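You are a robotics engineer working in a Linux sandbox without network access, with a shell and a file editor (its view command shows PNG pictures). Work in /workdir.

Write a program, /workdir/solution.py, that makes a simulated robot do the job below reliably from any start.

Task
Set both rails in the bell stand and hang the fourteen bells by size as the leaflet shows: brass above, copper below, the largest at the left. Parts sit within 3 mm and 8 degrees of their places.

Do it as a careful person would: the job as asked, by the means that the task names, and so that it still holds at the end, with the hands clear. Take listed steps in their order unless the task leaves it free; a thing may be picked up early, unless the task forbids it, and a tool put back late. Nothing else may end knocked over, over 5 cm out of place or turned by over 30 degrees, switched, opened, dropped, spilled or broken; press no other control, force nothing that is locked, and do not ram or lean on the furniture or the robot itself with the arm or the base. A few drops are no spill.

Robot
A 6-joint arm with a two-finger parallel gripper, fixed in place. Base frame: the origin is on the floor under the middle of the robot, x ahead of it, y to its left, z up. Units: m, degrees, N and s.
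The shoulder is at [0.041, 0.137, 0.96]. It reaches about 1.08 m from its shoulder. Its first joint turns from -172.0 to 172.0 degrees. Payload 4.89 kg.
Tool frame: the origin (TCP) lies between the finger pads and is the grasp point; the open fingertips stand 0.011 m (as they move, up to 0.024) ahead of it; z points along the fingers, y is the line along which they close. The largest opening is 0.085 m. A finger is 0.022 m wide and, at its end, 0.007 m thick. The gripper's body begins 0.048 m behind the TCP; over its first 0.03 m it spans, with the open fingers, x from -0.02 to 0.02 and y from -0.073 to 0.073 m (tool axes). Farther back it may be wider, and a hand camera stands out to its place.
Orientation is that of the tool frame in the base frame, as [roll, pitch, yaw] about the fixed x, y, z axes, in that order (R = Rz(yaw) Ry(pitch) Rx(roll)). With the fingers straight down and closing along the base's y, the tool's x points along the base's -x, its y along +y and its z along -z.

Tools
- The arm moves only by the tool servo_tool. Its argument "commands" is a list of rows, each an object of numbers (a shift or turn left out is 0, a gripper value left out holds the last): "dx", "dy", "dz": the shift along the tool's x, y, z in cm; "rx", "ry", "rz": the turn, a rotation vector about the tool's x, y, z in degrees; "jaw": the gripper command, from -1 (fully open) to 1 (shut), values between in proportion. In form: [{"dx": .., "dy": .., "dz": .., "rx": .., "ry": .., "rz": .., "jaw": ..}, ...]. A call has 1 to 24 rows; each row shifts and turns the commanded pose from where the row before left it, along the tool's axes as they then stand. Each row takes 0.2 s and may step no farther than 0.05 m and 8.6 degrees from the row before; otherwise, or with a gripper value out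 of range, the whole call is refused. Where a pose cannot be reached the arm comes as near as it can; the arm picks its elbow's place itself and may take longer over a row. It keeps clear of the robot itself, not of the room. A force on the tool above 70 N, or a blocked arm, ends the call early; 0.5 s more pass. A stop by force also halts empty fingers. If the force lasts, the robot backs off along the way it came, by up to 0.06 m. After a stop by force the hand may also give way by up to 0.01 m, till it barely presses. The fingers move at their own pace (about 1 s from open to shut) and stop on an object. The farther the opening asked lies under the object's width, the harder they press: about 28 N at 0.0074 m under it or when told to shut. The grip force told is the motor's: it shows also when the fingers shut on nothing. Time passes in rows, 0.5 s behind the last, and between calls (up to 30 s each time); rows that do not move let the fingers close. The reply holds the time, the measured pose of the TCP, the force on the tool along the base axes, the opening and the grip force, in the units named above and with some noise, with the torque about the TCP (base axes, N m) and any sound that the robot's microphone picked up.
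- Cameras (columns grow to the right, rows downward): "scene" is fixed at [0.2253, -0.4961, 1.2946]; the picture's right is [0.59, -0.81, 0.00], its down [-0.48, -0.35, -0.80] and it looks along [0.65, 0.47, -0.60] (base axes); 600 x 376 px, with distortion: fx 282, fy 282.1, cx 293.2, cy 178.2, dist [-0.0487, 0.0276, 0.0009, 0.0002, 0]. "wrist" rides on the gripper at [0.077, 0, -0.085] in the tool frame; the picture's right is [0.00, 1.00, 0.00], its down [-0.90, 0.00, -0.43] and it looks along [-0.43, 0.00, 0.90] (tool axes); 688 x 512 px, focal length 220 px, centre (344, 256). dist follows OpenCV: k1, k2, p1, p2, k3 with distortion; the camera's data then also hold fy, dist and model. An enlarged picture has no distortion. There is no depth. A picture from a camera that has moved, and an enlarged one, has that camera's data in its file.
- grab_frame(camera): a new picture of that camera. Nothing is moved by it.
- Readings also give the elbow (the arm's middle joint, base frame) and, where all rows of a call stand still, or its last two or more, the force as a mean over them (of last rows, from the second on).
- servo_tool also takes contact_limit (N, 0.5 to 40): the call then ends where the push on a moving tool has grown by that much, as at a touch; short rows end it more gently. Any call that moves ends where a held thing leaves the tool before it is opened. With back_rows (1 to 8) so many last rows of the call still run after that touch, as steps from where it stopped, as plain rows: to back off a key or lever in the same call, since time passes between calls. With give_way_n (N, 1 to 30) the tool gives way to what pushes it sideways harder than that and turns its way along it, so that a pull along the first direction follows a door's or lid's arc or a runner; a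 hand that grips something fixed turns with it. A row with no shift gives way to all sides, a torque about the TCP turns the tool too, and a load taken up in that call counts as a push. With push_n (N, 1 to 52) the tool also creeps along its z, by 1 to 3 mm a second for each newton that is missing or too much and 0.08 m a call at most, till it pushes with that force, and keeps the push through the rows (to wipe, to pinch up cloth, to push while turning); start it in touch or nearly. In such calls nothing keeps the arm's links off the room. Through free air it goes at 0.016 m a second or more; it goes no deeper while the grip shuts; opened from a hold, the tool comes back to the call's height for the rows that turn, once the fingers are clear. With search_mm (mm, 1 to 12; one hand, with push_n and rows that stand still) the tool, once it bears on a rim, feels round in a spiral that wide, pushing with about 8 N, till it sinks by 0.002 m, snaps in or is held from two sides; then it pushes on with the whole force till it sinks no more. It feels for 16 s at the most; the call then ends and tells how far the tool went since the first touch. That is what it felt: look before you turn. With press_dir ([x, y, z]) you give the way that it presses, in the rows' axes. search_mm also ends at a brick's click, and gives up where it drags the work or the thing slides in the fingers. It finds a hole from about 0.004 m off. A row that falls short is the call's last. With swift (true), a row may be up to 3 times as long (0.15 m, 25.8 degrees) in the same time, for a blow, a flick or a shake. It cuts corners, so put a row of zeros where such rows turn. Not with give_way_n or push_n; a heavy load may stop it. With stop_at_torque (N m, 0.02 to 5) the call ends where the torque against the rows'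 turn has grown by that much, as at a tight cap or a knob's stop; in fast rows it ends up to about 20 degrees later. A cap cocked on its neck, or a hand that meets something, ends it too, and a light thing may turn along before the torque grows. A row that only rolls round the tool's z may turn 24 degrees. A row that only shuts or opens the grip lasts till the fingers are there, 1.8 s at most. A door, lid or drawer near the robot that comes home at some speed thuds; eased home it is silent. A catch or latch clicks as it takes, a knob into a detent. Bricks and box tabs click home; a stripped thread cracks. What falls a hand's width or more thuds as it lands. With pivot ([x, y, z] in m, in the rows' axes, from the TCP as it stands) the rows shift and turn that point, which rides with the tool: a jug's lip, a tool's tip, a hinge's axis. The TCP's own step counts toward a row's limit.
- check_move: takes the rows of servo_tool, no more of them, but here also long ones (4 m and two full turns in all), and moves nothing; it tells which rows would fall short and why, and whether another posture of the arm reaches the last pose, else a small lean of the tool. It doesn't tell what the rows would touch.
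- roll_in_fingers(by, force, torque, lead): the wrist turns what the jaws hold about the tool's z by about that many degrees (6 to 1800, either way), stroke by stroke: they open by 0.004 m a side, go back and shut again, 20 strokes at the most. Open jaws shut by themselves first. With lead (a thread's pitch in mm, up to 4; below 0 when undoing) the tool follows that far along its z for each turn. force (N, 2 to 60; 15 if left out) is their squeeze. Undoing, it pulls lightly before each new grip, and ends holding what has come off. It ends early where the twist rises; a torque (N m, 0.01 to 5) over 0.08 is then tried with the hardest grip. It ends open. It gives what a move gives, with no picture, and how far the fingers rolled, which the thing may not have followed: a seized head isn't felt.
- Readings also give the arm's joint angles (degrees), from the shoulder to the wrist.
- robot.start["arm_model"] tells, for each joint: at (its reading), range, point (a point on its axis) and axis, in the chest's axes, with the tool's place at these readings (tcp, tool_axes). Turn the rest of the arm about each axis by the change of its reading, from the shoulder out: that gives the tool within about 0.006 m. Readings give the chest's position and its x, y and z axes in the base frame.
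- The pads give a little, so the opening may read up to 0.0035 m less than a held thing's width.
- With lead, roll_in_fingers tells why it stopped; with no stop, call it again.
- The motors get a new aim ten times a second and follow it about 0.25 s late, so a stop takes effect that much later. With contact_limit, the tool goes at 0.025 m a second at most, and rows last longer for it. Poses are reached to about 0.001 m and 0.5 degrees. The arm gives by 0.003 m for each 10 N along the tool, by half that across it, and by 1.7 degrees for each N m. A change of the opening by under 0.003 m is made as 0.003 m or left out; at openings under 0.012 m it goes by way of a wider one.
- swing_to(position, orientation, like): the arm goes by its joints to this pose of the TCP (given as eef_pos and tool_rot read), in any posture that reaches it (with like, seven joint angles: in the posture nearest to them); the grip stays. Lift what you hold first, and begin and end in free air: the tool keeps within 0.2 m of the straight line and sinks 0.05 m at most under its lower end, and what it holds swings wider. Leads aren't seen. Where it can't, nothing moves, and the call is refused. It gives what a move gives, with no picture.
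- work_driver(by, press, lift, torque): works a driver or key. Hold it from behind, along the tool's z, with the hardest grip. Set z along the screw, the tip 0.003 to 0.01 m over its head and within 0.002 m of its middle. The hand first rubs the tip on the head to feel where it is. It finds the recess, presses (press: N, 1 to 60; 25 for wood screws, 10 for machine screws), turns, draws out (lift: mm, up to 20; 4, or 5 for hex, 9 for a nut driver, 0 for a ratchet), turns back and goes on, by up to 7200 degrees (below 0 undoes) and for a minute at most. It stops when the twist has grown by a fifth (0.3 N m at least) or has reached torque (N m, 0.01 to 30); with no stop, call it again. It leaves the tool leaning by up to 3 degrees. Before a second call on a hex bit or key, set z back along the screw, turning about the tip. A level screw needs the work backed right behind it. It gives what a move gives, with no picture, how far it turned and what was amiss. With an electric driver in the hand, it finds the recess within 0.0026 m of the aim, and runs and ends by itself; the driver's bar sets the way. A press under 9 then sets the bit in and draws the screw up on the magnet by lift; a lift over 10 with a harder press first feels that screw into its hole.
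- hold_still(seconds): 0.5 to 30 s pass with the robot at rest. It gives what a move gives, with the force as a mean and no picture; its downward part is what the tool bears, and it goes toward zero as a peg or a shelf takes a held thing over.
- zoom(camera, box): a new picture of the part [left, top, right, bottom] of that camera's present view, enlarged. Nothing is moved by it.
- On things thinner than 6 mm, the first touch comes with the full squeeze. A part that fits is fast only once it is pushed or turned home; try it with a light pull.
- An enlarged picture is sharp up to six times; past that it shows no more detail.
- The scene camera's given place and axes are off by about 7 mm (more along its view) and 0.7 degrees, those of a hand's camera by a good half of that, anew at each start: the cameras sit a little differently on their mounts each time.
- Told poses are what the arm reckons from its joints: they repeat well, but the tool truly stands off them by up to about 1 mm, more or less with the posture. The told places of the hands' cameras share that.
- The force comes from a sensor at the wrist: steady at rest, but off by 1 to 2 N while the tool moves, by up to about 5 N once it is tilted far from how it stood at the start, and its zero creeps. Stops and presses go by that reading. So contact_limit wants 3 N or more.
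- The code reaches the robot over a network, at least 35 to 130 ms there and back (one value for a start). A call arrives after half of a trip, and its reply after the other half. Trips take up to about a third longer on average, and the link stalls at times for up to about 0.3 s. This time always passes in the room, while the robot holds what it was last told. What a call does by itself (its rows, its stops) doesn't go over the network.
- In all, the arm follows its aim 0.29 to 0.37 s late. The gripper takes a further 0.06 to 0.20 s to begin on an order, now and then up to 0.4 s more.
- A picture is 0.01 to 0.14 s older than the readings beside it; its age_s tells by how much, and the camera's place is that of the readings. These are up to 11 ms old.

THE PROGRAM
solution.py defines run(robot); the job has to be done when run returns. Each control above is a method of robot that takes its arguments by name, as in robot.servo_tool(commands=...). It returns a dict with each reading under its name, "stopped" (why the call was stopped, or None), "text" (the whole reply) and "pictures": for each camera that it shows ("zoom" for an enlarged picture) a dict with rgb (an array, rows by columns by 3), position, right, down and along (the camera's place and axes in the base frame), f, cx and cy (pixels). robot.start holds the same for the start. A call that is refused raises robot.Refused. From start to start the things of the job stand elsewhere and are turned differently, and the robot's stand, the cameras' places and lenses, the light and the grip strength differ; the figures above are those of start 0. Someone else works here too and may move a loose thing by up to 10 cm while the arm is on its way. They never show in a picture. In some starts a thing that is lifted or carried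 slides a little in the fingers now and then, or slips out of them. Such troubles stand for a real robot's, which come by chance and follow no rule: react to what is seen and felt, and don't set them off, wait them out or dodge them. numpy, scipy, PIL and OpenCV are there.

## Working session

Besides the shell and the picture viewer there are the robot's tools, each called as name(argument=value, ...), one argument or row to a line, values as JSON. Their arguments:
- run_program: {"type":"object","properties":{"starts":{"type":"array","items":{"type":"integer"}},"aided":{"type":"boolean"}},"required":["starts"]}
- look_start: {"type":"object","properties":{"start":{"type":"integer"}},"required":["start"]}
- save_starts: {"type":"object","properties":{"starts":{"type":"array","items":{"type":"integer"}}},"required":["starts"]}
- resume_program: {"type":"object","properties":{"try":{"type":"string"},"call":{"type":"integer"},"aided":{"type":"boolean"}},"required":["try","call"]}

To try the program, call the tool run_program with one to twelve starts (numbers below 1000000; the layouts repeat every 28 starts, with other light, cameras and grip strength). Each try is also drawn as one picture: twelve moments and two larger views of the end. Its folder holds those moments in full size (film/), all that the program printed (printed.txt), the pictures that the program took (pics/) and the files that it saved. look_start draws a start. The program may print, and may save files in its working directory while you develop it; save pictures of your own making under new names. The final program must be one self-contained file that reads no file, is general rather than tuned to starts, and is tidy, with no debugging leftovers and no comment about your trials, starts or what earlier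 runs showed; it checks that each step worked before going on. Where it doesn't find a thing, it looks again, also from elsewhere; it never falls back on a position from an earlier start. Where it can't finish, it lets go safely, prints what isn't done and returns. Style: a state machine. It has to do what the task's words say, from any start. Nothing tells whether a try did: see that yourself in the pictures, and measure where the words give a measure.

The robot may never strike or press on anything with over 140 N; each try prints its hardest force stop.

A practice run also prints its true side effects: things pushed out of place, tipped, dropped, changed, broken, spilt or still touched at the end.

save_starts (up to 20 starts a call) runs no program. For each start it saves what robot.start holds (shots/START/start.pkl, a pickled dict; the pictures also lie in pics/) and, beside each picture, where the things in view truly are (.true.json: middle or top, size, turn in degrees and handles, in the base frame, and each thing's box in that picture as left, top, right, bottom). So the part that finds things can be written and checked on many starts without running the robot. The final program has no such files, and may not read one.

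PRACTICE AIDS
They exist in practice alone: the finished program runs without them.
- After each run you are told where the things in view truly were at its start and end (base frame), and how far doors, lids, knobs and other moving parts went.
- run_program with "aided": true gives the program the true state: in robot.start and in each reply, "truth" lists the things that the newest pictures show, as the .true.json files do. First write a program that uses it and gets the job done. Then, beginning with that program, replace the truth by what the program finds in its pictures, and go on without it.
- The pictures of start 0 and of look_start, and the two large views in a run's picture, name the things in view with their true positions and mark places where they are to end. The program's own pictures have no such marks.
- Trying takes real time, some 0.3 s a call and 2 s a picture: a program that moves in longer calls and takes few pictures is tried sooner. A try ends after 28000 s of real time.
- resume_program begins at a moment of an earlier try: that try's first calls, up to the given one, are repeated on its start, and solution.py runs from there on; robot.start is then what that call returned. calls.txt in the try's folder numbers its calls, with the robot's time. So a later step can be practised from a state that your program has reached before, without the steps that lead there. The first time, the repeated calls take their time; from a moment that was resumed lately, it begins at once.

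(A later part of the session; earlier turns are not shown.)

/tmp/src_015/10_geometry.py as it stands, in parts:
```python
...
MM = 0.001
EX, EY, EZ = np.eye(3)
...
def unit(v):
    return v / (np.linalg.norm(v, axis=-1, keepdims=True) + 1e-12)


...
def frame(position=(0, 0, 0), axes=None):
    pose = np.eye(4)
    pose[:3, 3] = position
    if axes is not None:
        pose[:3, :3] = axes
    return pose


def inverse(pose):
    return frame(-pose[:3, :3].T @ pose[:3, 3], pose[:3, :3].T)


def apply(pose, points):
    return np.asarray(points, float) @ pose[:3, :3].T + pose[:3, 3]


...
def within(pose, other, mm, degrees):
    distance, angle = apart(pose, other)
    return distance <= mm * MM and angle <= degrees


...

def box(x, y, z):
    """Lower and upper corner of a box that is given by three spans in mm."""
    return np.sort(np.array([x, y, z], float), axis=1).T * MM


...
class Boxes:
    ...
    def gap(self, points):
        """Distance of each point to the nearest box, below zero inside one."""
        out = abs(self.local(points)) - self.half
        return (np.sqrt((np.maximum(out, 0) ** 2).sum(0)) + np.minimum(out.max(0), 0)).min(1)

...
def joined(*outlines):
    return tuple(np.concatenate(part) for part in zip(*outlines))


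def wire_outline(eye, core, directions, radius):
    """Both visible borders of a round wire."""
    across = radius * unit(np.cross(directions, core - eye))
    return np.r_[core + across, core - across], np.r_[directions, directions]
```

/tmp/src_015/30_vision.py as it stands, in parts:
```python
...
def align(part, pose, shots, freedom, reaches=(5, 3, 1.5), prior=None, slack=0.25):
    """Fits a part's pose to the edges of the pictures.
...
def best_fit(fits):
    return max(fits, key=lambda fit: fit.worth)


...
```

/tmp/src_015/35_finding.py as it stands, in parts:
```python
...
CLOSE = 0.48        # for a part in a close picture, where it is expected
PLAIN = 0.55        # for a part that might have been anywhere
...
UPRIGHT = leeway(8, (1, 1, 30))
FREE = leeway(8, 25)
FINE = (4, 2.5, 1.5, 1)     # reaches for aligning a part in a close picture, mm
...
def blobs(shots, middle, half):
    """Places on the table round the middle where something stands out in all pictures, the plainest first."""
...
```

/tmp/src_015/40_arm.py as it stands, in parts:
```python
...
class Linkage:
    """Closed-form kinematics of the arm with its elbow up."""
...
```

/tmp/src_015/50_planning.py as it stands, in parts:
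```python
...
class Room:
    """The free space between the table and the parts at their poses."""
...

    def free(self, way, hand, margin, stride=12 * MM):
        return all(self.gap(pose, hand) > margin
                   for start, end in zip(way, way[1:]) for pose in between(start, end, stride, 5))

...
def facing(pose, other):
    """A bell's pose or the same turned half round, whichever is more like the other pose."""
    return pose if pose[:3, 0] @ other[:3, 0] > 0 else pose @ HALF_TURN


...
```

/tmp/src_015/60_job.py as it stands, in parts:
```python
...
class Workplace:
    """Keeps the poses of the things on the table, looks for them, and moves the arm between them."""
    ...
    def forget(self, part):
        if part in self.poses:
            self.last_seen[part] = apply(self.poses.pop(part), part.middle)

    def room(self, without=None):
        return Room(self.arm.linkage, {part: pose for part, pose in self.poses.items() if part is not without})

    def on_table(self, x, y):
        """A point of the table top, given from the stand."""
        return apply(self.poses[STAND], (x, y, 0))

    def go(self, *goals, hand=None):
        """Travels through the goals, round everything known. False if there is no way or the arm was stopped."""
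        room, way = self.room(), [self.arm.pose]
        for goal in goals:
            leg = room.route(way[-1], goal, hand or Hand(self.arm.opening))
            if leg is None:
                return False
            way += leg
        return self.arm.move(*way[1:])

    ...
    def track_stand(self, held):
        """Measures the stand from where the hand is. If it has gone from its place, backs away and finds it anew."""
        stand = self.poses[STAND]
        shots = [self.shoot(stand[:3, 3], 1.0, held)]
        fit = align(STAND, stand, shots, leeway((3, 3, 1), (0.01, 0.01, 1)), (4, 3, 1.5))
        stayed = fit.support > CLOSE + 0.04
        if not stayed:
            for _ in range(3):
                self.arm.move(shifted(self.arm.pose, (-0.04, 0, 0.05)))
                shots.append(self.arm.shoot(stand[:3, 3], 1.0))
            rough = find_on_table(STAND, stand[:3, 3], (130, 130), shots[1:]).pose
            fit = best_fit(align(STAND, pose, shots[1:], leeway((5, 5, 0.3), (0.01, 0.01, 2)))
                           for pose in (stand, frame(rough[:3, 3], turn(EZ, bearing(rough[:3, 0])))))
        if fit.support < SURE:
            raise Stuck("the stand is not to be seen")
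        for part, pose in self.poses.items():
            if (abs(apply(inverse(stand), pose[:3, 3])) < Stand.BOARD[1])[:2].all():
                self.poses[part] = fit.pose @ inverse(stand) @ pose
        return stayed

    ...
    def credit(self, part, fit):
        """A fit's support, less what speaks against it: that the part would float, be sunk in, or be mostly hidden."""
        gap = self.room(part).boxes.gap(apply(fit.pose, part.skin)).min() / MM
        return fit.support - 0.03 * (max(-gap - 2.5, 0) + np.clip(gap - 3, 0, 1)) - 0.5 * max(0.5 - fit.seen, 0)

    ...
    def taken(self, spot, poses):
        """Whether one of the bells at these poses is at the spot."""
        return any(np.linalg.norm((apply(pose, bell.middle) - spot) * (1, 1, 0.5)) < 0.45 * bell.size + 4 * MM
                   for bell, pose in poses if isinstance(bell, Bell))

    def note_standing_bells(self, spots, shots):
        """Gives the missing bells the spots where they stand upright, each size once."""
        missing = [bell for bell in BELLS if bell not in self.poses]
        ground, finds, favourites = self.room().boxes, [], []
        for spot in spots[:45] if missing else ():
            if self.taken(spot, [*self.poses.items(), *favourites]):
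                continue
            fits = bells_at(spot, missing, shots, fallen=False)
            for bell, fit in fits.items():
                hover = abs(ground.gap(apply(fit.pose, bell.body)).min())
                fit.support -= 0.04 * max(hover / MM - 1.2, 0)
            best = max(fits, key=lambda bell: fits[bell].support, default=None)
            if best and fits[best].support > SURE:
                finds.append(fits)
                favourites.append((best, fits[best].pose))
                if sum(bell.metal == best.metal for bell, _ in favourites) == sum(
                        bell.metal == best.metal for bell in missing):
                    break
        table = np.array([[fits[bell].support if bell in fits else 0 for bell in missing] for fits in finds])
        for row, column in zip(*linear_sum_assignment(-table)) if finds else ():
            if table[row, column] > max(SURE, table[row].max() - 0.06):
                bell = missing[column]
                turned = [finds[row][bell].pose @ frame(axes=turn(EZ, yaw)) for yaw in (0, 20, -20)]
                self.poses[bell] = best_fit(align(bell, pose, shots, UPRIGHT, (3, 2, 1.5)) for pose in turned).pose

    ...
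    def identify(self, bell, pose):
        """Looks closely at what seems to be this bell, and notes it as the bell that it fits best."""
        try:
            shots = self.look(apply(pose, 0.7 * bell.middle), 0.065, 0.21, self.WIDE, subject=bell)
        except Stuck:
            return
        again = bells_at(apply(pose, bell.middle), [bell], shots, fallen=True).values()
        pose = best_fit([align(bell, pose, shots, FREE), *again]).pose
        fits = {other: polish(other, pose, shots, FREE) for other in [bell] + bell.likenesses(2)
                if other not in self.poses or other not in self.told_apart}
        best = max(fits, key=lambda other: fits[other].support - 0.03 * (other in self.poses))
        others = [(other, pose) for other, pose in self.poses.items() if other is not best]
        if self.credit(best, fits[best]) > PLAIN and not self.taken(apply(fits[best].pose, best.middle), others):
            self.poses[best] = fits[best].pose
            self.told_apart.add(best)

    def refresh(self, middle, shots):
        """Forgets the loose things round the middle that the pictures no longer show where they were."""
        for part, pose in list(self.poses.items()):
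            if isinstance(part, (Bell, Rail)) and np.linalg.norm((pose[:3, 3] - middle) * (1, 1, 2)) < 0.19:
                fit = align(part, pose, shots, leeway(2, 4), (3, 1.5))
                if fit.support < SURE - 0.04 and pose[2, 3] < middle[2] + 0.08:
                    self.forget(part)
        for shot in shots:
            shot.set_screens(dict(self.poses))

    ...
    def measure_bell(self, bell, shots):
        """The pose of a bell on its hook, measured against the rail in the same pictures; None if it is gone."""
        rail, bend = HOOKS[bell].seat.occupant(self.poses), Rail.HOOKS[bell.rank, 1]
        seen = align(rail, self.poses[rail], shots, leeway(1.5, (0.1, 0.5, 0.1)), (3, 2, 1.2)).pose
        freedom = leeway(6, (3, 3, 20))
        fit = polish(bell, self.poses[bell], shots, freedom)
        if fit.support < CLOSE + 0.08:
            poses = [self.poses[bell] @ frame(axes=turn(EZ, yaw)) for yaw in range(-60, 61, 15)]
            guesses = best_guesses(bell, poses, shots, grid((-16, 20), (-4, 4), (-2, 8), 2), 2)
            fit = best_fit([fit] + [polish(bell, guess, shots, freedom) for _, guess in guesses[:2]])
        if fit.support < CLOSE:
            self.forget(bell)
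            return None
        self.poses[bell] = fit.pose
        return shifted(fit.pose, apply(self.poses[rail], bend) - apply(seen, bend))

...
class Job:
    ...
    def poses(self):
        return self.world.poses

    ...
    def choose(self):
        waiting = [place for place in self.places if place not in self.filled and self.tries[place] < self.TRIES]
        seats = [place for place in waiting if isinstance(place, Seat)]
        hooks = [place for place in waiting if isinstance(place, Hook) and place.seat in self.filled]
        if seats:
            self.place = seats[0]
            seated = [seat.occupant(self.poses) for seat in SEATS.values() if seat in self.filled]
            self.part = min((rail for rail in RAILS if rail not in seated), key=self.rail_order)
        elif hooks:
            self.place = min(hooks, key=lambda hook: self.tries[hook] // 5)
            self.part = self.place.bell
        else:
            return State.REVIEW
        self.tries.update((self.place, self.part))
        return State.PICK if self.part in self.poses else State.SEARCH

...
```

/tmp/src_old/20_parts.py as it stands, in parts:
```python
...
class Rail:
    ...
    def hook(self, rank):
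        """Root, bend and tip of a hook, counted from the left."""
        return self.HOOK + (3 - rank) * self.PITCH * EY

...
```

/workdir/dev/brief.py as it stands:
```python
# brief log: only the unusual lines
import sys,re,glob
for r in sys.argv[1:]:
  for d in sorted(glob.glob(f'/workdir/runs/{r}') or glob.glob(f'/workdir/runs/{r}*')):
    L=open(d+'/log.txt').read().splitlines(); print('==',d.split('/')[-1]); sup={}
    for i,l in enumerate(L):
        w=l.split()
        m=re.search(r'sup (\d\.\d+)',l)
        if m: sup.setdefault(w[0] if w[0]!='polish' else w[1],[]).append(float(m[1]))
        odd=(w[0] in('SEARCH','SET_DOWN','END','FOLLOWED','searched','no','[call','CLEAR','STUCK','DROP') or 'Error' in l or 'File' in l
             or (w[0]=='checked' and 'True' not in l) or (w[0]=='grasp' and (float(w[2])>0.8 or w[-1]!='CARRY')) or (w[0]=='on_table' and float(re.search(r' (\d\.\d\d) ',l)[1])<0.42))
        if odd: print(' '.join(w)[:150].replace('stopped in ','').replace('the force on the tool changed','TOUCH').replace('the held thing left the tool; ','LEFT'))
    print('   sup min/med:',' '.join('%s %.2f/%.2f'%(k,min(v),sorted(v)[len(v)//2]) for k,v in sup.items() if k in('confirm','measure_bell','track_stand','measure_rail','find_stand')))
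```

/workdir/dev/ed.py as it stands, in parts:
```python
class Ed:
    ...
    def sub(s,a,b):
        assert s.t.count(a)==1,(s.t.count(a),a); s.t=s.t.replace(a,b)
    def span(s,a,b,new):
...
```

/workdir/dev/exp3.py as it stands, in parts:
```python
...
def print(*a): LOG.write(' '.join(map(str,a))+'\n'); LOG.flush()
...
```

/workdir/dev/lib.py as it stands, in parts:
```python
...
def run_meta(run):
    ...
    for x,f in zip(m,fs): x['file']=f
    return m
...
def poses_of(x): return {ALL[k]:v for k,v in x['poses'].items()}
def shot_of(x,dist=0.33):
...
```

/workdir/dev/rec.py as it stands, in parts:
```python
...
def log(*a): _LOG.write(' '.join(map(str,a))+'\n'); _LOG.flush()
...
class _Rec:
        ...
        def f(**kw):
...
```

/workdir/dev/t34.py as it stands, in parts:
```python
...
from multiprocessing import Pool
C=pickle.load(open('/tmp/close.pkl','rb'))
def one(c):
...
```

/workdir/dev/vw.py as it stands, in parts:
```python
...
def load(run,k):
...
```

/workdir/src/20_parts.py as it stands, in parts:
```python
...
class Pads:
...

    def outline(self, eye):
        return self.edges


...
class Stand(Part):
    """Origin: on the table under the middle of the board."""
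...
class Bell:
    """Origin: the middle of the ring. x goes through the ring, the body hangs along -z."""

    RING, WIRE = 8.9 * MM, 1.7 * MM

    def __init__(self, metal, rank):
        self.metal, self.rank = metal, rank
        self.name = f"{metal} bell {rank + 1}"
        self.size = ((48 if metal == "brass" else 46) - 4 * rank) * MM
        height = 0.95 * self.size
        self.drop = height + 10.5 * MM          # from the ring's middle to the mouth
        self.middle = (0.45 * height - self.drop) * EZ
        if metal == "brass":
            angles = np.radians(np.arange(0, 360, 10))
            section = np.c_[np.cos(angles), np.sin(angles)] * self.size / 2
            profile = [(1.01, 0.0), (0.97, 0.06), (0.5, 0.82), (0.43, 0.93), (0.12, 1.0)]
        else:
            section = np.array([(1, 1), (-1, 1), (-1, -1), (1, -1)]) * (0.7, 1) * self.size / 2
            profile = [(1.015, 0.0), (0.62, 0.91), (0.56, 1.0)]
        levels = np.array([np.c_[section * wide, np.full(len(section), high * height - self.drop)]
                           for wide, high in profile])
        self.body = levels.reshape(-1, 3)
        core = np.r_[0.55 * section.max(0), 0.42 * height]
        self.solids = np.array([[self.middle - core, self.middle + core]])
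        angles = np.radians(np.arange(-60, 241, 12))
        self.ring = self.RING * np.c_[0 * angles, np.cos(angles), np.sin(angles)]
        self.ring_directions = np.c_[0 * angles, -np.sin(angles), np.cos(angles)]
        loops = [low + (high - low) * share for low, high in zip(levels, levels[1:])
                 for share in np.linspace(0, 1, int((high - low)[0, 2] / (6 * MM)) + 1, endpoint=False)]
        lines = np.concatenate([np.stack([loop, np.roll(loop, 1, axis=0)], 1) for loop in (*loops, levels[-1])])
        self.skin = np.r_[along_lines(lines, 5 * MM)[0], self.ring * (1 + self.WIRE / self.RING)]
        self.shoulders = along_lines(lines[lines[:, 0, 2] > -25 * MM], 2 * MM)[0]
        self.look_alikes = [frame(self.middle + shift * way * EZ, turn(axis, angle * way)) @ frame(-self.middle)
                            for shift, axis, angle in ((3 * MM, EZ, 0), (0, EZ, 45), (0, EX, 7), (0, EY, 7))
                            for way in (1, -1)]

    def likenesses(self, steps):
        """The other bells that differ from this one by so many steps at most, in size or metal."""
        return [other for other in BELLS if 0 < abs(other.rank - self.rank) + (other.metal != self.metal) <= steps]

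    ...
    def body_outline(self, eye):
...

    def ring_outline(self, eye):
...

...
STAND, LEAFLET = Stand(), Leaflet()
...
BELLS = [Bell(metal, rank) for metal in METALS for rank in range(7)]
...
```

```bash
cd /workdir; cp dev/src_015/20_parts.py src/20_parts.py; export OMP_NUM_THREADS=1
cat > /tmp/bead.py <<'E'
import sys
src=open('/workdir/dev/t34.py').read()
patch='''
RAD=float(sys.argv[1])*MM; STEP=int(sys.argv[2])
def outline(self,eye):
    parts=[self.body_outline(eye),self.ring_outline(eye)]
    if self.metal=='brass':
        for w,h,st in ((0.924,0.137,STEP),(0.5,0.827,2*STEP)):
            a=np.radians(np.arange(0,360,st)); c,s=np.cos(a),np.sin(a)
            P=np.c_[c*w*self.size/2,s*w*self.size/2,0*a+h*0.95*self.size-self.drop]; D=np.c_[-s,c,0*a]; N=np.c_[c,s,0*a+0.32]
            v=(N*unit(eye-P)).sum(1)>0.25
            parts.append(wire_outline(eye,P[v],D[v],RAD))
    return joined(*parts)
Bell.outline=outline
'''
exec(src.replace("C=pickle",patch+"C=pickle"))
E
python /tmp/bead.py 0.45 12 | grep brass;  python /tmp/bead.py 0.6 12 | grep brass; python /tmp/bead.py 0.45 20 | grep brass
```

```text
confirm brass 62 sup [0.69 0.72 0.77] margin [0.136 0.15  0.189 0.259]
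check brass 77 sup [0.67 0.69 0.73] margin [0.137 0.147 0.156 0.178]
hand brass 77 sup [0.73 0.75 0.77] margin [0.11  0.119 0.137 0.182]
confirm brass 62 sup [0.66 0.69 0.74] margin [0.102 0.116 0.157 0.22 ]
check brass 77 sup [0.67 0.68 0.73] margin [0.129 0.134 0.147 0.17 ]
hand brass 77 sup [0.71 0.73 0.76] margin [0.079 0.097 0.111 0.161]
confirm brass 62 sup [0.67 0.71 0.76] margin [0.095 0.124 0.147 0.247]
check brass 77 sup [0.66 0.68 0.73] margin [0.088 0.099 0.107 0.131]
hand brass 77 sup [0.72 0.75 0.78] margin [0.077 0.08  0.094 0.15 ]
```

```bash
cd /workdir; export OMP_NUM_THREADS=1
cat > dev/t35.py <<'E'
# offline survey of the bell trays on recorded shots
exec(open('/workdir/dev/lib.py').read())
cv2.setNumThreads(1)
from multiprocessing import Pool
class A: pass
def one(d):
    st=int(d.split('start')[1])%28; m=run_meta(d); S=[x for x in m if x['tag']=='SURVEY']; ref=poses_of([x for x in m if x['tag']!='SURVEY'][0])
    a=A(); a.linkage=Linkage(pickle.load(open(f'/workdir/shots/{st}/start.pkl','rb'))); out=d.split('/')[-1]
    for X,y,metal in ((S[-6:-3],0.36,'brass'),(S[-9:-6],-0.36,'copper'))[:int(sys.argv[2])]:
        shots=[shot_of(x) for x in X]; w=Workplace(a); w.poses={p:P for p,P in ref.items() if not isinstance(p,Bell) or (metal=='brass' and p.metal=='copper')}
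        t=time.process_time(); w.note_standing_bells(blobs(shots,w.on_table(-0.11,y),220),shots); t=time.process_time()-t
        B=[b for b in BELLS if b.metal==metal and b in w.poses]
        sup=[align(b,w.poses[b],shots,UPRIGHT,(1.5,)).support for b in B]
        hov=[w.room(b).boxes.gap(apply(w.poses[b],b.body)).min()/MM for b in B]
        out+=' | %s n %d same %d sup %.2f/%.2f hover %.1f..%.1f %.0fs'%(metal,len(B),sum(b in ref and within(facing(w.poses[b],ref[b]),ref[b],2,10) for b in B),min(sup),np.median(sup),min(hov),max(hov),t)
    return out
print('\n'.join(Pool(2).map(one,sorted(glob.glob(f'/workdir/runs/{sys.argv[1]}*')))))
E
python dev/t35.py 015 2
PYTHONPATH=dev python - <<'E'
from ed import Ed
with Ed('src/20_parts.py') as e:
    e.sub("""    RING, WIRE = 8.9 * MM, 1.7 * MM
""","""    RING, WIRE, BEAD = 8.9 * MM, 1.7 * MM, 0.45 * MM
""")
    e.sub("""            angles = np.radians(np.arange(0, 360, 10))
            section = np.c_[np.cos(angles), np.sin(angles)] * self.size / 2
            profile = [(1.01, 0.0), (0.97, 0.06), (0.5, 0.82), (0.43, 0.93), (0.12, 1.0)]
""","""            section = circle(36) * self.size / 2
            profile = [(1.01, 0.0), (0.97, 0.06), (0.5, 0.82), (0.43, 0.93), (0.12, 1.0)]
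            self.beads = np.concatenate([np.insert(circle(count) * wide * self.size / 2, 2, high * height - self.drop, 1)
                                         for count, wide, high in ((30, 0.924, 0.137), (15, 0.5, 0.827))])
""")
    e.sub("""    def outline(self, eye):
        return joined(self.body_outline(eye), self.ring_outline(eye))
""","""    def bead_outline(self, eye):
        \"\"\"The two thin beads round a brass bell; the lower one could be taken for the lip of a smaller bell.\"\"\"
        outward = unit(self.beads * (1, 1, 0)) + 0.32 * EZ
        beads = self.beads[(outward * unit(eye - self.beads)).sum(1) > 0.25]
        return wire_outline(eye, beads, unit(np.cross(EZ, beads)), self.BEAD)

    def outline(self, eye):
        beads = [self.bead_outline(eye)] if self.metal == "brass" else []
        return joined(self.body_outline(eye), self.ring_outline(eye), *beads)
""")
with Ed('src/10_geometry.py') as e:
    e.sub("""def box(x, y, z):""","""def circle(count):
    angles = np.linspace(0, 2 * np.pi, count, endpoint=False)
    return np.c_[np.cos(angles), np.sin(angles)]


def box(x, y, z):""")
E
python dev/t35.py 015 1
```

```text
015_start11 | brass n 7 same 7 sup 0.50/0.52 hover -1.7..1.5 3s
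015_start12 | brass n 7 same 7 sup 0.51/0.55 hover 0.1..0.8 2s
015_start15 | brass n 1 same 0 sup 0.48/0.48 hover 1.6..1.6 5s
015_start16 | brass n 7 same 7 sup 0.55/0.57 hover -1.1..0.7 2s
015_start17 | brass n 5 same 5 sup 0.45/0.50 hover -1.1..2.3 5s
015_start19 | brass n 7 same 7 sup 0.49/0.53 hover 0.7..1.8 2s
015_start20 | brass n 6 same 6 sup 0.45/0.49 hover 0.8..2.4 7s
015_start22 | brass n 7 same 7 sup 0.49/0.51 hover 0.3..1.5 3s
015_start26 | brass n 7 same 7 sup 0.53/0.53 hover -0.2..1.2 3s
015_start27 | brass n 7 same 7 sup 0.52/0.54 hover -2.5..1.6 3s
015_start34 | brass n 7 same 7 sup 0.50/0.52 hover -2.1..2.0 2s
015_start37 | brass n 7 same 7 sup 0.48/0.52 hover -0.1..1.3 3smultiprocessing.pool.RemoteTraceback: 
"""
Traceback (most recent call last):
  File "/workdir/dev/t35.py", line 15, in one
    out+=' | %s n %d same %d sup %.2f/%.2f hover %.1f..%.1f %.0fs'%(metal,len(B),sum(b in ref and within(facing(w.poses[b],ref[b]),ref[b],2,10) for b in B),min(sup),np.median(sup),min(hov),max(hov),t)
                                                                                                                                                            ~~~^^^^^
ValueError: min() iterable argument is empty
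"""

The above exception was the direct cause of the following exception:

Traceback (most recent call last):
  File "/workdir/dev/t35.py", line 17, in <module>
    print('\n'.join(Pool(2).map(one,sorted(glob.glob(f'/workdir/runs/{sys.argv[1]}*')))))
                    ~~~~~~~~~~~^^^^^^^^^^^^^^^^^^^^^^^^^^^^^^^^^^^^^^^^^^^^^^^^^^^^^^^^
ValueError: min() iterable argument is empty
```

```bash
cd /workdir; python dev/brief.py 015_start34 015_start37 | cut -c1-150
```

```text
== 015_start34
[call 49 t 85.8 row 10: TOUCH [0.8704, 0.0662, 0.8734] [-0.3, -0.1, -0.9] 0.0161 ]
[call 51 t 89.0 row 8: TOUCH [0.8708, 0.0662, 0.8618] [0.0, 0.2, 0.7] 0.0161 ]
grasp cost 3.0 final True w 58.8/58.6 (-0.0226 0.0280 -0.0142 | 0 -20 0) CARRY
grasp cost 0.0 final True w 20.9/21.2 (-0.0037 0.0000 -0.0088 | 0 -22 180) CHOOSE
SEARCH brass bell 3 call 121 t 207.0 real 295 cpu 24
searched brass bell 3 (0.9673 0.3328 0.7920 | -1 0 103)
grasp cost 2.1 final True w 21.6/21.2 (-0.0013 -0.0018 -0.0065 | 15 -11 177) CARRY
[call 189 t 328.8 row 15: LEFT[0.7106, 0.0586, 0.8345] [0.3, 0.3, 1.7] 0.0 ]
SEARCH brass bell 6 call 191 t 332.3 real 417 cpu 26
searched brass bell 6 (0.6615 0.1233 0.7522 | 159 73 -3)
grasp cost 3.2 final False w 28.3/28.3 (0.0044 0.0000 -0.0444 | 0 -60 0) CARRY
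SET_DOWN brass bell 6 call 209 t 368.4 real 459 cpu 37
SEARCH brass bell 6 call 222 t 390.5 real 484 cpu 39
searched brass bell 6 (0.7220 0.0132 0.7849 | 0 -0 4)
grasp cost 0.0 final True w 20.9/21.2 (0.0037 0.0000 -0.0088 | 0 -22 0) CHOOSE
SEARCH brass bell 7 call 266 t 543.7 real 828 cpu 218
searched brass bell 7 (0.6665 0.4455 0.7815 | -0 0 91)
[call 357 t 887.8 row 6: TOUCH [0.8397, 0.2061, 0.8435] [0.4, -1.3, 2.3] 0.0209 ]
checked copper bell 1 (False, '[0.0 -0.2 1.0 | -0.1 3.3 12.8]')
grasp cost 1.1 final True w 20.9/21.2 (0.0013 0.0000 -0.0067 | 0 -11 0) CARRY
[call 388 t 937.1 row 6: LEFT[0.6902, -0.0971, 0.8442] [1.2, -1.2, 1.9] 0.0 ]
SEARCH copper bell 2 call 390 t 940.8 real 1435 cpu 545
searched copper bell 2 (0.6940 -0.1590 0.8003 | 4 -5 -127)
[call 427 t 1011.0 row 14: LEFT[0.7437, 0.095, 0.8456] [0.9, -1.9, 1.7] 0.0 ]
SEARCH copper bell 3 call 429 t 1014.5 real 1515 cpu 561
searched copper bell 3 (0.6585 0.0859 0.7535 | -177 80 10)
grasp cost 3.2 final False w 38.4/38.6 (0.0044 -0.0000 -0.0539 | 0 60 180) CARRY
SET_DOWN copper bell 3 call 447 t 1045.2 real 1546 cpu 568
[call 452 t 1052.7 row 10: TOUCH [0.6811, 0.0024, 0.7669] [1.2, -1.5, -1.0] 0.0384 ]
END [] calls 569 real 1733 cpu 573
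   sup min/med: find_stand 0.65/0.65 confirm 0.06/0.69 track_stand 0.62/0.66 measure_rail 0.63/0.71 measure_bell 0.57/0.66
== 015_start37
[call 68 t 129.2 row 10: TOUCH [0.8394, -0.0274, 0.9742] [-0.8, 0.4, -2.1] 0.0161 ]
[call 71 t 133.5 row 7: TOUCH [0.839, -0.0274, 0.9653] [-0.7, 0.3, -1.4] 0.0161 ]
grasp cost 0.0 final True w 16.1/15.8 (0.0000 0.0280 -0.0070 | 0 0 90) CHOOSE
[call 116 t 213.3 row 4: LEFT[0.6057, 0.1294, 0.8427] [2.6, 0.4, -1.9] 0.0 ]
SEARCH brass bell 2 call 118 t 217.0 real 304 cpu 30
searched brass bell 2 (0.5332 0.2501 0.7625 | 97 -0 -94)
grasp cost 2.7 final False w 46.1/44.4 (-0.0000 -0.0069 -0.0553 | 0 -60 -90) CARRY
SET_DOWN brass bell 2 call 137 t 257.9 real 347 cpu 38
checked brass bell 2 (False, '[-0.2 0.1 0.8 | 0.8 -0.2 5.1]')
[call 235 t 439.9 row 6: TOUCH [0.8063, -0.11, 0.9387] [1.7, 0.1, -1.0] 0.0209 ]
[call 248 t 466.4 row 15: LEFT[0.6088, -0.0488, 0.8319] [2.2, 0.0, -1.0] 0.0 ]
SEARCH brass bell 6 call 250 t 470.2 real 553 cpu 43
searched brass bell 6 (0.5628 0.0367 0.7512 | 163 73 -17)
grasp cost 3.2 final False w 28.1/28.3 (0.0044 -0.0000 -0.0444 | 0 60 180) CARRY
SET_DOWN brass bell 6 call 268 t 510.3 real 605 cpu 55
[call 270 t 513.1 row 10: LEFT[0.6098, 0.1937, 0.795] [-1.9, -1.4, 0.1] 0.0 ]
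SEARCH brass bell 6 call 272 t 517.0 real 611 cpu 56
searched brass bell 6 (0.5652 0.1301 0.7512 | 161 73 -10)
grasp cost 3.2 final False w 29.5/28.2 (0.0043 -0.0011 -0.0444 | 0 60 165) CARRY
SET_DOWN brass bell 6 call 290 t 552.1 real 654 cpu 64
[call 295 t 560.3 row 10: TOUCH [0.6185, 0.2809, 0.7674] [-2.6, -3.0, 1.1] 0.0295 ]
[call 327 t 621.3 row 13: LEFT[0.5889, -0.0942, 0.8193] [0.8, 0.0, -1.4] 0.0 ]
SEARCH brass bell 7 call 329 t 624.9 real 726 cpu 67
searched brass bell 7 (0.5450 0.0147 0.7522 | 126 69 -87)
grasp cost 3.2 final False w 25.2/24.1 (0.0043 -0.0011 -0.0406 | 0 -60 -15) CARRY
SET_DOWN brass bell 7 call 348 t 673.2 real 789 cpu 83
SEARCH brass bell 7 call 361 t 696.7 real 812 cpu 85
searched brass bell 7 (0.6236 -0.0771 0.7793 | 0 1 -3)
END [] calls 531 real 1111 cpu 91
   sup min/med: find_stand 0.64/0.64 confirm 0.57/0.73 track_stand 0.61/0.64 measure_rail 0.63/0.71 measure_bell 0.53/0.66
```

```bash
cd /workdir; awk '/SET_DOWN brass bell 6 call 209/,/CARRY brass bell 7/' runs/015_start34/log.txt | grep -v "note_fallen_bell.*sup 0.[0-3]" | grep -v "refresh.*sup 0.[5-9]" | cut -c1-130 | head -70; grep -c . runs/015_start15/log.txt; grep on_table runs/015_start15/log.txt
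```

```text
SET_DOWN brass bell 6 call 209 t 368.4 real 459 cpu 37
    in_hand 210 brass bell 6 sup 0.72 [-0.3 -0.2 -1.8 | 0.7 -0.2 0.2] 
    in_hand 212 brass bell 6 sup 0.71 [0.3 0.0 0.2 | -0.0 -0.4 0.7] 
    polish identify 222 brass bell 6 sup 0.50 (0.7222 0.0150 0.7886 | 0 -1 -166) 
    polish identify 222 brass bell 7 sup 0.63 (0.7210 0.0147 0.7850 | -0 -0 -178) 
    polish identify 222 copper bell 5 sup 0.53 (0.7208 0.0146 0.7847 | -2 -3 -178) 
    polish identify 222 copper bell 6 sup 0.49 (0.7209 0.0147 0.7850 | 0 -1 -178) 
    polish identify 222 copper bell 7 sup 0.49 (0.7212 0.0148 0.7845 | 1 2 -177) 
SEARCH brass bell 6 call 222 t 390.5 real 484 cpu 39
    polish note_fallen_bell 228 brass bell 6 sup 0.40 (0.7214 0.1809 0.7496 | 131 38 -62) 
    polish note_fallen_bell 228 brass bell 6 sup 0.40 (0.7201 -0.1003 0.7514 | 135 -35 -119) 
    searched brass bell 6 (0.7220 0.0132 0.7849 | 0 -0 4)
PICK brass bell 6 call 246 t 510.9 real 795 cpu 217
    confirm 248 brass bell 6 sup 0.80 [-1.1 1.6 -0.0 | -0.2 0.0 -1.0] 
    grasp cost 0.0 final True w 20.9/21.2 (0.0037 0.0000 -0.0088 | 0 -22 0) CARRY
CARRY brass bell 6 call 251 t 521.8 real 804 cpu 217
    track_stand 253 the stand sup 0.69 [-0.0 0.2 -0.2 | 0.0 -0.0 0.0] 
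HANG brass bell 6 call 253 t 525.6 real 809 cpu 217
    in_hand 254 brass bell 6 sup 0.81 [-0.2 -0.2 0.3 | -0.2 -0.5 -0.1] 
    in_hand 256 brass bell 6 sup 0.81 [-0.2 -0.0 0.1 | 0.1 -0.3 -0.5] 
RELEASE brass bell 6 call 257 t 531.8 real 817 cpu 217
CHECK brass bell 6 call 259 t 534.9 real 820 cpu 217
    polish measure_bell 263 brass bell 6 sup 0.75 (0.9096 -0.0728 0.9267 | -1 0 -2) 
    checked brass bell 6 (True, '[-0.3 -0.1 0.5 | -0.6 0.5 -1.9]')
PICK brass bell 7 call 263 t 539.5 real 824 cpu 217
    confirm 266 brass bell 7 sup 0.06 [0.0 -0.0 0.0 | 0.0 0.0 0.0] 
    grasp cost 0.0 final True w 20.9/21.2 (0.0037 0.0000 -0.0088 | 0 -22 0) CHOOSE
SEARCH brass bell 7 call 266 t 543.7 real 828 cpu 218
    polish note_fallen_bell 284 brass bell 7 sup 0.49 (0.7284 -0.0995 0.7468 | 130 36 -62) 
    polish note_fallen_bell 296 brass bell 7 sup 0.43 (0.9515 0.1149 0.7760 | 36 33 -133) 
    polish identify 302 brass bell 7 sup 0.13 (0.9496 0.1218 0.7762 | 46 16 -125) 
    polish identify 302 copper bell 6 sup 0.17 (0.9507 0.1193 0.7778 | 14 43 -177) 
    polish identify 302 copper bell 7 sup 0.16 (0.9532 0.1187 0.7776 | 22 23 -155) 
    polish note_fallen_bell 302 brass bell 7 sup 0.42 (1.0699 0.1156 0.7762 | 34 26 -173) 
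    polish identify 308 brass bell 7 sup 0.18 (1.0652 0.1110 0.7782 | 58 27 -154) 
    polish identify 308 copper bell 6 sup 0.12 (1.0639 0.1082 0.7770 | 47 38 -168) 
    polish identify 308 copper bell 7 sup 0.20 (1.0686 0.1079 0.7770 | 62 17 -143) 
    polish note_fallen_bell 308 brass bell 7 sup 0.42 (1.0575 0.0919 0.7722 | 41 -22 -60) 
    polish identify 314 brass bell 7 sup 0.18 (1.0473 0.0896 0.7724 | 42 -35 -53) 
    polish identify 314 copper bell 6 sup 0.21 (1.0503 0.0939 0.7698 | 32 -39 -37) 
    polish identify 314 copper bell 7 sup 0.21 (1.0467 0.0927 0.7689 | 34 -45 -37) 
    polish note_fallen_bell 314 brass bell 7 sup 0.40 (0.9558 0.1989 0.7672 | 153 24 -151) 
    searched brass bell 7 (0.6665 0.4455 0.7815 | -0 0 91)
PICK brass bell 7 call 326 t 828.0 real 1328 cpu 543
    confirm 328 brass bell 7 sup 0.76 [-0.5 -0.0 0.1 | 0.1 -0.1 -1.2] 
    grasp cost 0.0 final True w 20.9/21.2 (0.0037 0.0000 -0.0088 | 0 -22 0) CARRY
CARRY brass bell 7 call 331 t 839.8 real 1337 cpu 543
262
    on_table the stand 0.54 (0.8334 -0.1010 0.7412 | -0 -0 -2)
    on_table the stand 0.33 (0.8335 -0.0991 0.7416 | -0 0 -2)
    on_table the leaflet 0.78 (0.9928 0.2515 0.7401 | -0 -0 -7)
    on_table a bell tray 0.66 (0.7551 -0.4709 0.7401 | 0 0 -0)
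    on_table a bell tray 0.67 (0.7229 0.2495 0.7402 | -0 0 1)
    on_table the rail tray 0.30 (0.6377 -0.1159 0.7406 | 0 0 -1)
    on_table the rail tray 0.44 (0.6392 -0.1157 0.7402 | 0 -0 -2)
```

```bash
cd /workdir; export OMP_NUM_THREADS=1
python - <<'E'
s=open('dev/t35.py').read()
s=s.replace("    for X,y,metal in","    S=S[:len(S)-3*(open(d+'/log.txt').read().count('on_table the rail')-1)]\n    for X,y,metal in")
open('dev/t35.py','w').write(s)
E
cp src/20_parts.py /tmp/new20.py; cp dev/src_015/20_parts.py src/20_parts.py; echo BEFORE; python dev/t35.py 015 2;  cp /tmp/new20.py src/20_parts.py; echo AFTER; python dev/t35.py 015 1
```

```text
BEFORE
015_start11 | brass n 7 same 7 sup 0.56/0.58 hover -1.4..1.5 2s | copper n 7 same 7 sup 0.51/0.54 hover -0.1..0.8 9s
015_start12 | brass n 7 same 7 sup 0.57/0.61 hover -0.1..0.9 2s | copper n 7 same 7 sup 0.54/0.59 hover -0.9..-0.1 12s
015_start15 | brass n 6 same 6 sup 0.51/0.54 hover 0.0..1.3 4s | copper n 7 same 7 sup 0.54/0.56 hover -1.8..0.5 7s
015_start16 | brass n 7 same 7 sup 0.61/0.63 hover -1.1..0.8 2s | copper n 7 same 6 sup 0.59/0.61 hover -0.8..-0.1 9s
015_start17 | brass n 7 same 7 sup 0.50/0.52 hover -0.9..2.2 2s | copper n 7 same 7 sup 0.49/0.54 hover -1.5..0.7 7s
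015_start19 | brass n 7 same 7 sup 0.56/0.58 hover 0.4..1.6 2s | copper n 7 same 6 sup 0.46/0.59 hover -0.5..1.0 4s
015_start20 | brass n 7 same 7 sup 0.46/0.53 hover 0.1..2.0 3s | copper n 6 same 6 sup 0.51/0.54 hover -0.8..1.2 6s
015_start22 | brass n 7 same 7 sup 0.54/0.57 hover 0.5..1.4 2s | copper n 7 same 7 sup 0.55/0.60 hover -0.1..0.9 6s
015_start26 | brass n 7 same 7 sup 0.58/0.59 hover -0.3..1.0 3s | copper n 7 same 7 sup 0.56/0.58 hover -0.5..0.7 6s
015_start27 | brass n 7 same 7 sup 0.57/0.60 hover -2.5..1.5 2s | copper n 6 same 6 sup 0.59/0.60 hover -0.4..0.7 8s
015_start34 | brass n 7 same 7 sup 0.56/0.57 hover -2.2..1.7 2s | copper n 7 same 7 sup 0.57/0.59 hover -1.5..0.6 6s
015_start37 | brass n 7 same 7 sup 0.53/0.57 hover -0.2..1.3 2s | copper n 6 same 6 sup 0.54/0.57 hover -0.7..0.1 6s
AFTER
015_start11 | brass n 7 same 7 sup 0.50/0.52 hover -1.7..1.5 3s
015_start12 | brass n 7 same 7 sup 0.51/0.55 hover 0.1..0.8 2s
015_start15 | brass n 6 same 6 sup 0.47/0.49 hover 0.2..1.5 5s
015_start16 | brass n 7 same 7 sup 0.55/0.57 hover -1.1..0.7 2s
015_start17 | brass n 5 same 5 sup 0.45/0.50 hover -1.1..2.3 5s
015_start19 | brass n 7 same 7 sup 0.49/0.53 hover 0.7..1.8 2s
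015_start20 | brass n 6 same 6 sup 0.45/0.49 hover 0.8..2.4 6s
015_start22 | brass n 7 same 7 sup 0.49/0.51 hover 0.3..1.5 2s
015_start26 | brass n 7 same 7 sup 0.53/0.53 hover -0.2..1.2 3s
015_start27 | brass n 7 same 7 sup 0.52/0.54 hover -2.5..1.6 3s
015_start34 | brass n 7 same 7 sup 0.50/0.52 hover -2.1..2.0 2s
015_start37 | brass n 7 same 7 sup 0.48/0.52 hover -0.1..1.3 3s
```

```bash
cd /workdir; export OMP_NUM_THREADS=1
PYTHONPATH=dev python - <<'E'
from ed import Ed
with Ed('src/20_parts.py') as e:
    e.sub("""        \"\"\"The two thin beads round a brass bell; the lower one could be taken for the lip of a smaller bell.\"\"\"
""","""        \"\"\"Two thin beads show on a brass bell from nearby; the lower one looks like the lip of a smaller bell.\"\"\"
""")
    e.sub("""if self.metal == "brass" else []
        return joined""","""if self.metal == "brass" and np.linalg.norm(eye) < 0.265 else []
        return joined""")
    e.sub("""            self.beads = np.concatenate([np.insert(circle(count) * wide * self.size / 2, 2, high * height - self.drop, 1)
                                         for count, wide, high in ((30, 0.924, 0.137), (15, 0.5, 0.827))])
""","""            self.beads = np.r_[self.level(circle(30), 0.924, 0.137), self.level(circle(15), 0.5, 0.827)]
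""")
    e.sub("section = circle(36) * self.size / 2","section = circle(36)")
    e.sub("(1, -1)]) * (0.7, 1) * self.size / 2","(1, -1)]) * (0.7, 1)")
    e.sub("""        levels = np.array([np.c_[section * wide, np.full(len(section), high * height - self.drop)]
                           for wide, high in profile])
""","""        levels = np.array([self.level(section, wide, high) for wide, high in profile])
""")
    e.sub("""        height = 0.95 * self.size
        self.drop = height + 10.5 * MM          # from the ring's middle to the mouth
        self.middle = (0.45 * height - self.drop) * EZ
""","""        self.height = 0.95 * self.size
        self.drop = self.height + 10.5 * MM     # from the ring's middle to the mouth
        self.middle = (0.45 * self.height - self.drop) * EZ
""")
    e.sub("core = np.r_[0.55 * section.max(0), 0.42 * height]","core = np.r_[0.275 * self.size * section.max(0), 0.42 * self.height]")
    e.sub("((3 * MM, EZ, 0), (0, EZ, 45), (0, EX, 7), (0, EY, 7))","((3 * MM, EZ, 0), (0, EZ, 15), (0, EZ, 45), (0, EX, 7), (0, EY, 7))")
    e.sub("""    def likenesses(self, steps):""","""    def level(self, section, wide, high):
        \"\"\"Points round the body, at these shares of its width and height.\"\"\"
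        return np.insert(section * wide * self.size / 2, 2, high * self.height - self.drop, axis=1)

    def likenesses(self, steps):""")
with Ed('src/60_job.py') as e:
    e.sub("""        ground, finds, favourites = self.room().boxes, [], []
""","""        room, finds, favourites = self.room(), [], []
""")
    e.sub("""                hover = abs(ground.gap(apply(fit.pose, bell.body)).min())
                fit.support -= 0.04 * max(hover / MM - 1.2, 0)
""","""                fit.support -= room.doubt(bell, fit.pose)
""")
    e.span("""        fits = {other: polish(other, pose, shots, FREE) for other in [bell]""","""    def refresh(self""","""        rivals = [other for other in bell.likenesses(2) if other not in self.poses or other not in self.told_apart]
        for _ in range(2):
            fits = {other: polish(other, pose, shots, FREE) for other in (bell, *rivals)}
            pose = best_fit(fits.values()).pose
        room = self.room(*fits)
        best = max(fits, key=lambda other: fits[other].support - 0.03 * (other in self.poses)
                   - min(room.doubt(other, fits[other].pose), 0.08))
        others = [(other, pose) for other, pose in self.poses.items() if other is not best]
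        if self.credit(best, fits[best]) > PLAIN and not self.taken(apply(fits[best].pose, best.middle), others):
            self.rename(bell, best, fits[best].pose)

    def rename(self, bell, other, pose):
        \"\"\"What was taken for the bell is the other one; so the bell may be where the other was thought to be.\"\"\"
        if other in self.poses:
            self.poses[bell] = self.poses[other]
        self.forget(bell)
        self.told_apart.discard(bell)
        self.poses[other] = pose
        self.told_apart.add(other)

""")
    e.sub("""    def room(self, without=None):
        return Room(self.arm.linkage, {part: pose for part, pose in self.poses.items() if part is not without})""",
"""    def room(self, *without):
        return Room(self.arm.linkage, {part: pose for part, pose in self.poses.items() if part not in without})""")
    e.sub("""        if fit.support < CLOSE:
            self.forget(bell)
            return None
        self.poses[bell] = fit.pose
""","""        for other in bell.likenesses(1):
            rival = align(other, fit.pose, shots, freedom, FINE)
            if rival.support > max(fit.support + 0.07, PLAIN):
                self.rename(bell, other, rival.pose)
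                return None
        if fit.support < CLOSE:
            self.forget(bell)
            return None
        self.poses[bell] = fit.pose
""")
    e.sub("""            if (abs(apply(inverse(stand), pose[:3, 3])) < Stand.BOARD[1])[:2].all():
                self.poses[part] = fit.pose @ inverse(stand) @ pose
""","""            self.poses[part] = fit.pose @ inverse(stand) @ self.poses[part]
""")
    e.sub("""        for part, pose in self.poses.items():
            self.poses[part] = fit.pose""","""        for part in [part for part in self.poses if self.in_stand(part)]:
            self.poses[part] = fit.pose""")
    e.sub("""    def go(self, *goals""","""    def in_stand(self, part):
        \"\"\"Whether the part is known to be on or over the stand's board.\"\"\"
        place = self.poses[part][:3, 3] if part in self.poses else np.zeros(3)
        return (abs(apply(inverse(self.poses[STAND]), place)) < Stand.BOARD[1])[:2].all()

    def go(self, *goals""")
    e.sub("key=lambda hook: self.tries[hook] // 5)","key=lambda hook: (self.tries[hook] // 5, not self.world.in_stand(hook.bell)))")
with Ed('src/50_planning.py') as e:
    e.sub("""    def free(self, way, hand""","""    def doubt(self, bell, pose):
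        \"\"\"How much support a bell's pose forfeits by not resting on anything.\"\"\"
        return 0.04 * max(abs(self.boxes.gap(apply(pose, bell.body)).min()) / MM - 1.2, 0)

    def free(self, way, hand""")
E
cat dev/ed.py; python dev/t34.py; python dev/t35.py 015 1 | cut -c1-70
cat > dev/t36.py <<'E'
# offline identify on recorded shots: all places where it was called
exec(open('/workdir/dev/lib.py').read())
import re
from multiprocessing import Pool
class A: pass
def one(j):
    d,call,name,P=j; st=int(d.split('start')[1])%28; m=run_meta(d); X=[x for x in m if x['call']<=call][-3:]; b=next(b for b in BELLS if b.name==name)
    a=A(); a.linkage=Linkage(pickle.load(open(f'/workdir/shots/{st}/start.pkl','rb'))); w=Workplace(a); w.poses=poses_of(X[-1]); old=dict(w.poses)
    w.look=lambda *a,**k:[shot_of(x,0.21) for x in X]
    global polish
    o=polish; S={}
    def polish(p,*a): f=o(p,*a); S[p.name[0]+p.name[-1]]=round(float(f.support),2); return f
    t=time.process_time(); w.identify(b,P); polish=o
    return d.split('/')[-1],call,name,'->',[p.name for p in w.poses if p not in old or old[p] is not w.poses[p]],sorted(S.items(),key=lambda kv:-kv[1])[:3],round(time.process_time()-t,1)
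J=[]
for d in sorted(glob.glob(f'/workdir/runs/{sys.argv[1]}*')):
    G={}
    for c,n,s,p,r in re.findall(r'polish identify (\d+) (\w+ bell \d) sup (\S+) \((.*?) \| (.*?)\)',open(d+'/log.txt').read()): G.setdefault(int(c),[]).append((n,float(s),p,r))
    for c,g in G.items():
        if max(x[1] for x in g)>0.45: n,s,p,r=g[0]; J.append((d,c,n,frame(list(map(float,p.split())),Rotation.from_euler('xyz',list(map(float,r.split())),degrees=True).as_matrix())))
for r in Pool(2).imap(one,J): print(*r)
E
python dev/t36.py 015
```

```text
class Ed:
    def __init__(s,f): s.f='/workdir/'+f; s.t=open(s.f).read()
    def __enter__(s): return s
    def __exit__(s,e,*a):
        if e is None: open(s.f,'w').write(s.t)
    def sub(s,a,b):
        assert s.t.count(a)==1,(s.t.count(a),a); s.t=s.t.replace(a,b)
    def span(s,a,b,new):
        assert s.t.count(a)==1,(s.t.count(a),a); i=s.t.index(a); j=s.t.index(b,i+1) if b else len(s.t); s.t=s.t[:i]+new+s.t[j:]
confirm brass 62 sup [0.69 0.72 0.77] margin [0.136 0.15  0.189 0.259]
confirm copper 69 sup [0.55 0.6  0.64] margin [0.017 0.057 0.131 0.21 ]
check brass 77 sup [0.67 0.69 0.73] margin [0.137 0.147 0.156 0.178]
check copper 77 sup [0.63 0.64 0.66] margin [0.148 0.164 0.206 0.246]
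hand brass 77 sup [0.73 0.75 0.77] margin [0.11  0.119 0.137 0.182]
hand copper 77 sup [0.67 0.71 0.73] margin [0.088 0.101 0.119 0.19 ]
015_start11 | brass n 7 same 7 sup 0.56/0.58 hover -1.4..1.5 2s
015_start12 | brass n 7 same 7 sup 0.57/0.61 hover -0.1..0.9 2s
015_start15 | brass n 6 same 6 sup 0.51/0.54 hover 0.0..1.3 4s
015_start16 | brass n 7 same 7 sup 0.61/0.63 hover -1.1..0.7 2s
015_start17 | brass n 7 same 7 sup 0.50/0.52 hover -0.9..2.2 2s
015_start19 | brass n 7 same 7 sup 0.56/0.58 hover 0.4..1.6 2s
015_start20 | brass n 7 same 7 sup 0.46/0.53 hover 0.1..2.0 3s
015_start22 | brass n 7 same 7 sup 0.54/0.57 hover 0.5..1.4 2s
015_start26 | brass n 7 same 7 sup 0.58/0.59 hover -0.3..1.0 2s
015_start27 | brass n 7 same 7 sup 0.57/0.60 hover -2.5..1.5 2s
015_start34 | brass n 7 same 7 sup 0.56/0.57 hover -2.2..1.7 2s
015_start37 | brass n 7 same 7 sup 0.53/0.57 hover -0.2..1.3 2s
015_start17 85 brass bell 1 -> ['brass bell 1'] [('b1', 0.73), ('b2', 0.58), ('b3', 0.49)] 2.9
015_start17 112 brass bell 2 -> ['brass bell 2'] [('b2', 0.73), ('b3', 0.59), ('b1', 0.58)] 3.4
015_start19 86 brass bell 1 -> ['brass bell 1'] [('b1', 0.75), ('b2', 0.6), ('b3', 0.48)] 2.8
015_start19 316 copper bell 3 -> ['copper bell 3'] [('c3', 0.67), ('c2', 0.51), ('c4', 0.45)] 3.3
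015_start19 335 copper bell 3 -> ['copper bell 3'] [('c3', 0.67), ('c2', 0.54), ('c1', 0.48)] 4.2
015_start19 374 copper bell 4 -> ['copper bell 4'] [('c4', 0.67), ('c3', 0.49), ('c6', 0.45)] 4.8
015_start19 394 copper bell 4 -> ['copper bell 4'] [('c4', 0.66), ('c3', 0.54), ('c5', 0.49)] 4.0
015_start20 228 copper bell 1 -> ['copper bell 1'] [('c1', 0.63), ('c2', 0.46), ('c3', 0.38)] 3.7
015_start20 268 copper bell 2 -> ['copper bell 2'] [('c2', 0.64), ('c1', 0.52), ('c3', 0.45)] 3.9
015_start20 287 copper bell 2 -> ['copper bell 2'] [('c2', 0.66), ('c1', 0.54), ('b1', 0.48)] 4.3
015_start26 95 brass bell 1 -> ['brass bell 1'] [('b1', 0.75), ('b2', 0.58), ('b3', 0.46)] 3.8
015_start27 85 brass bell 1 -> ['brass bell 1'] [('b1', 0.75), ('b2', 0.59), ('b3', 0.49)] 3.1
015_start34 203 brass bell 6 -> ['brass bell 6'] [('b6', 0.68), ('c6', 0.53), ('b7', 0.52)] 4.1
015_start34 222 brass bell 6 -> ['brass bell 6'] [('b6', 0.74), ('b5', 0.6), ('b7', 0.57)] 3.6
015_start34 402 copper bell 2 -> ['copper bell 2'] [('c2', 0.65), ('c1', 0.51), ('c4', 0.46)] 3.5
015_start34 441 copper bell 3 -> ['copper bell 3'] [('c3', 0.68), ('c2', 0.51), ('c4', 0.47)] 3.9
015_start34 460 copper bell 3 -> ['copper bell 3'] [('c3', 0.69), ('c2', 0.53), ('c1', 0.49)] 3.4
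015_start37 91 brass bell 1 -> ['brass bell 1'] [('b1', 0.74), ('b2', 0.58), ('b3', 0.48)] 3.6
015_start37 130 brass bell 2 -> ['brass bell 2'] [('b2', 0.67), ('c3', 0.5), ('c2', 0.47)] 3.6
015_start37 150 brass bell 2 -> ['brass bell 2'] [('b2', 0.75), ('b1', 0.61), ('b3', 0.6)] 3.9
015_start37 262 brass bell 6 -> ['brass bell 6'] [('b6', 0.67), ('c6', 0.56), ('b7', 0.52)] 4.1
015_start37 284 brass bell 6 -> ['brass bell 6'] [('b6', 0.69), ('c7', 0.56), ('c6', 0.55)] 4.2
015_start37 303 brass bell 6 -> ['brass bell 6'] [('b6', 0.77), ('b5', 0.65), ('b7', 0.58)] 3.7
015_start37 341 brass bell 7 -> ['brass bell 7'] [('b7', 0.67), ('c7', 0.52), ('b6', 0.46)] 3.1
015_start37 361 brass bell 7 -> ['brass bell 7'] [('b7', 0.74), ('b6', 0.61), ('c6', 0.58)] 2.8
```

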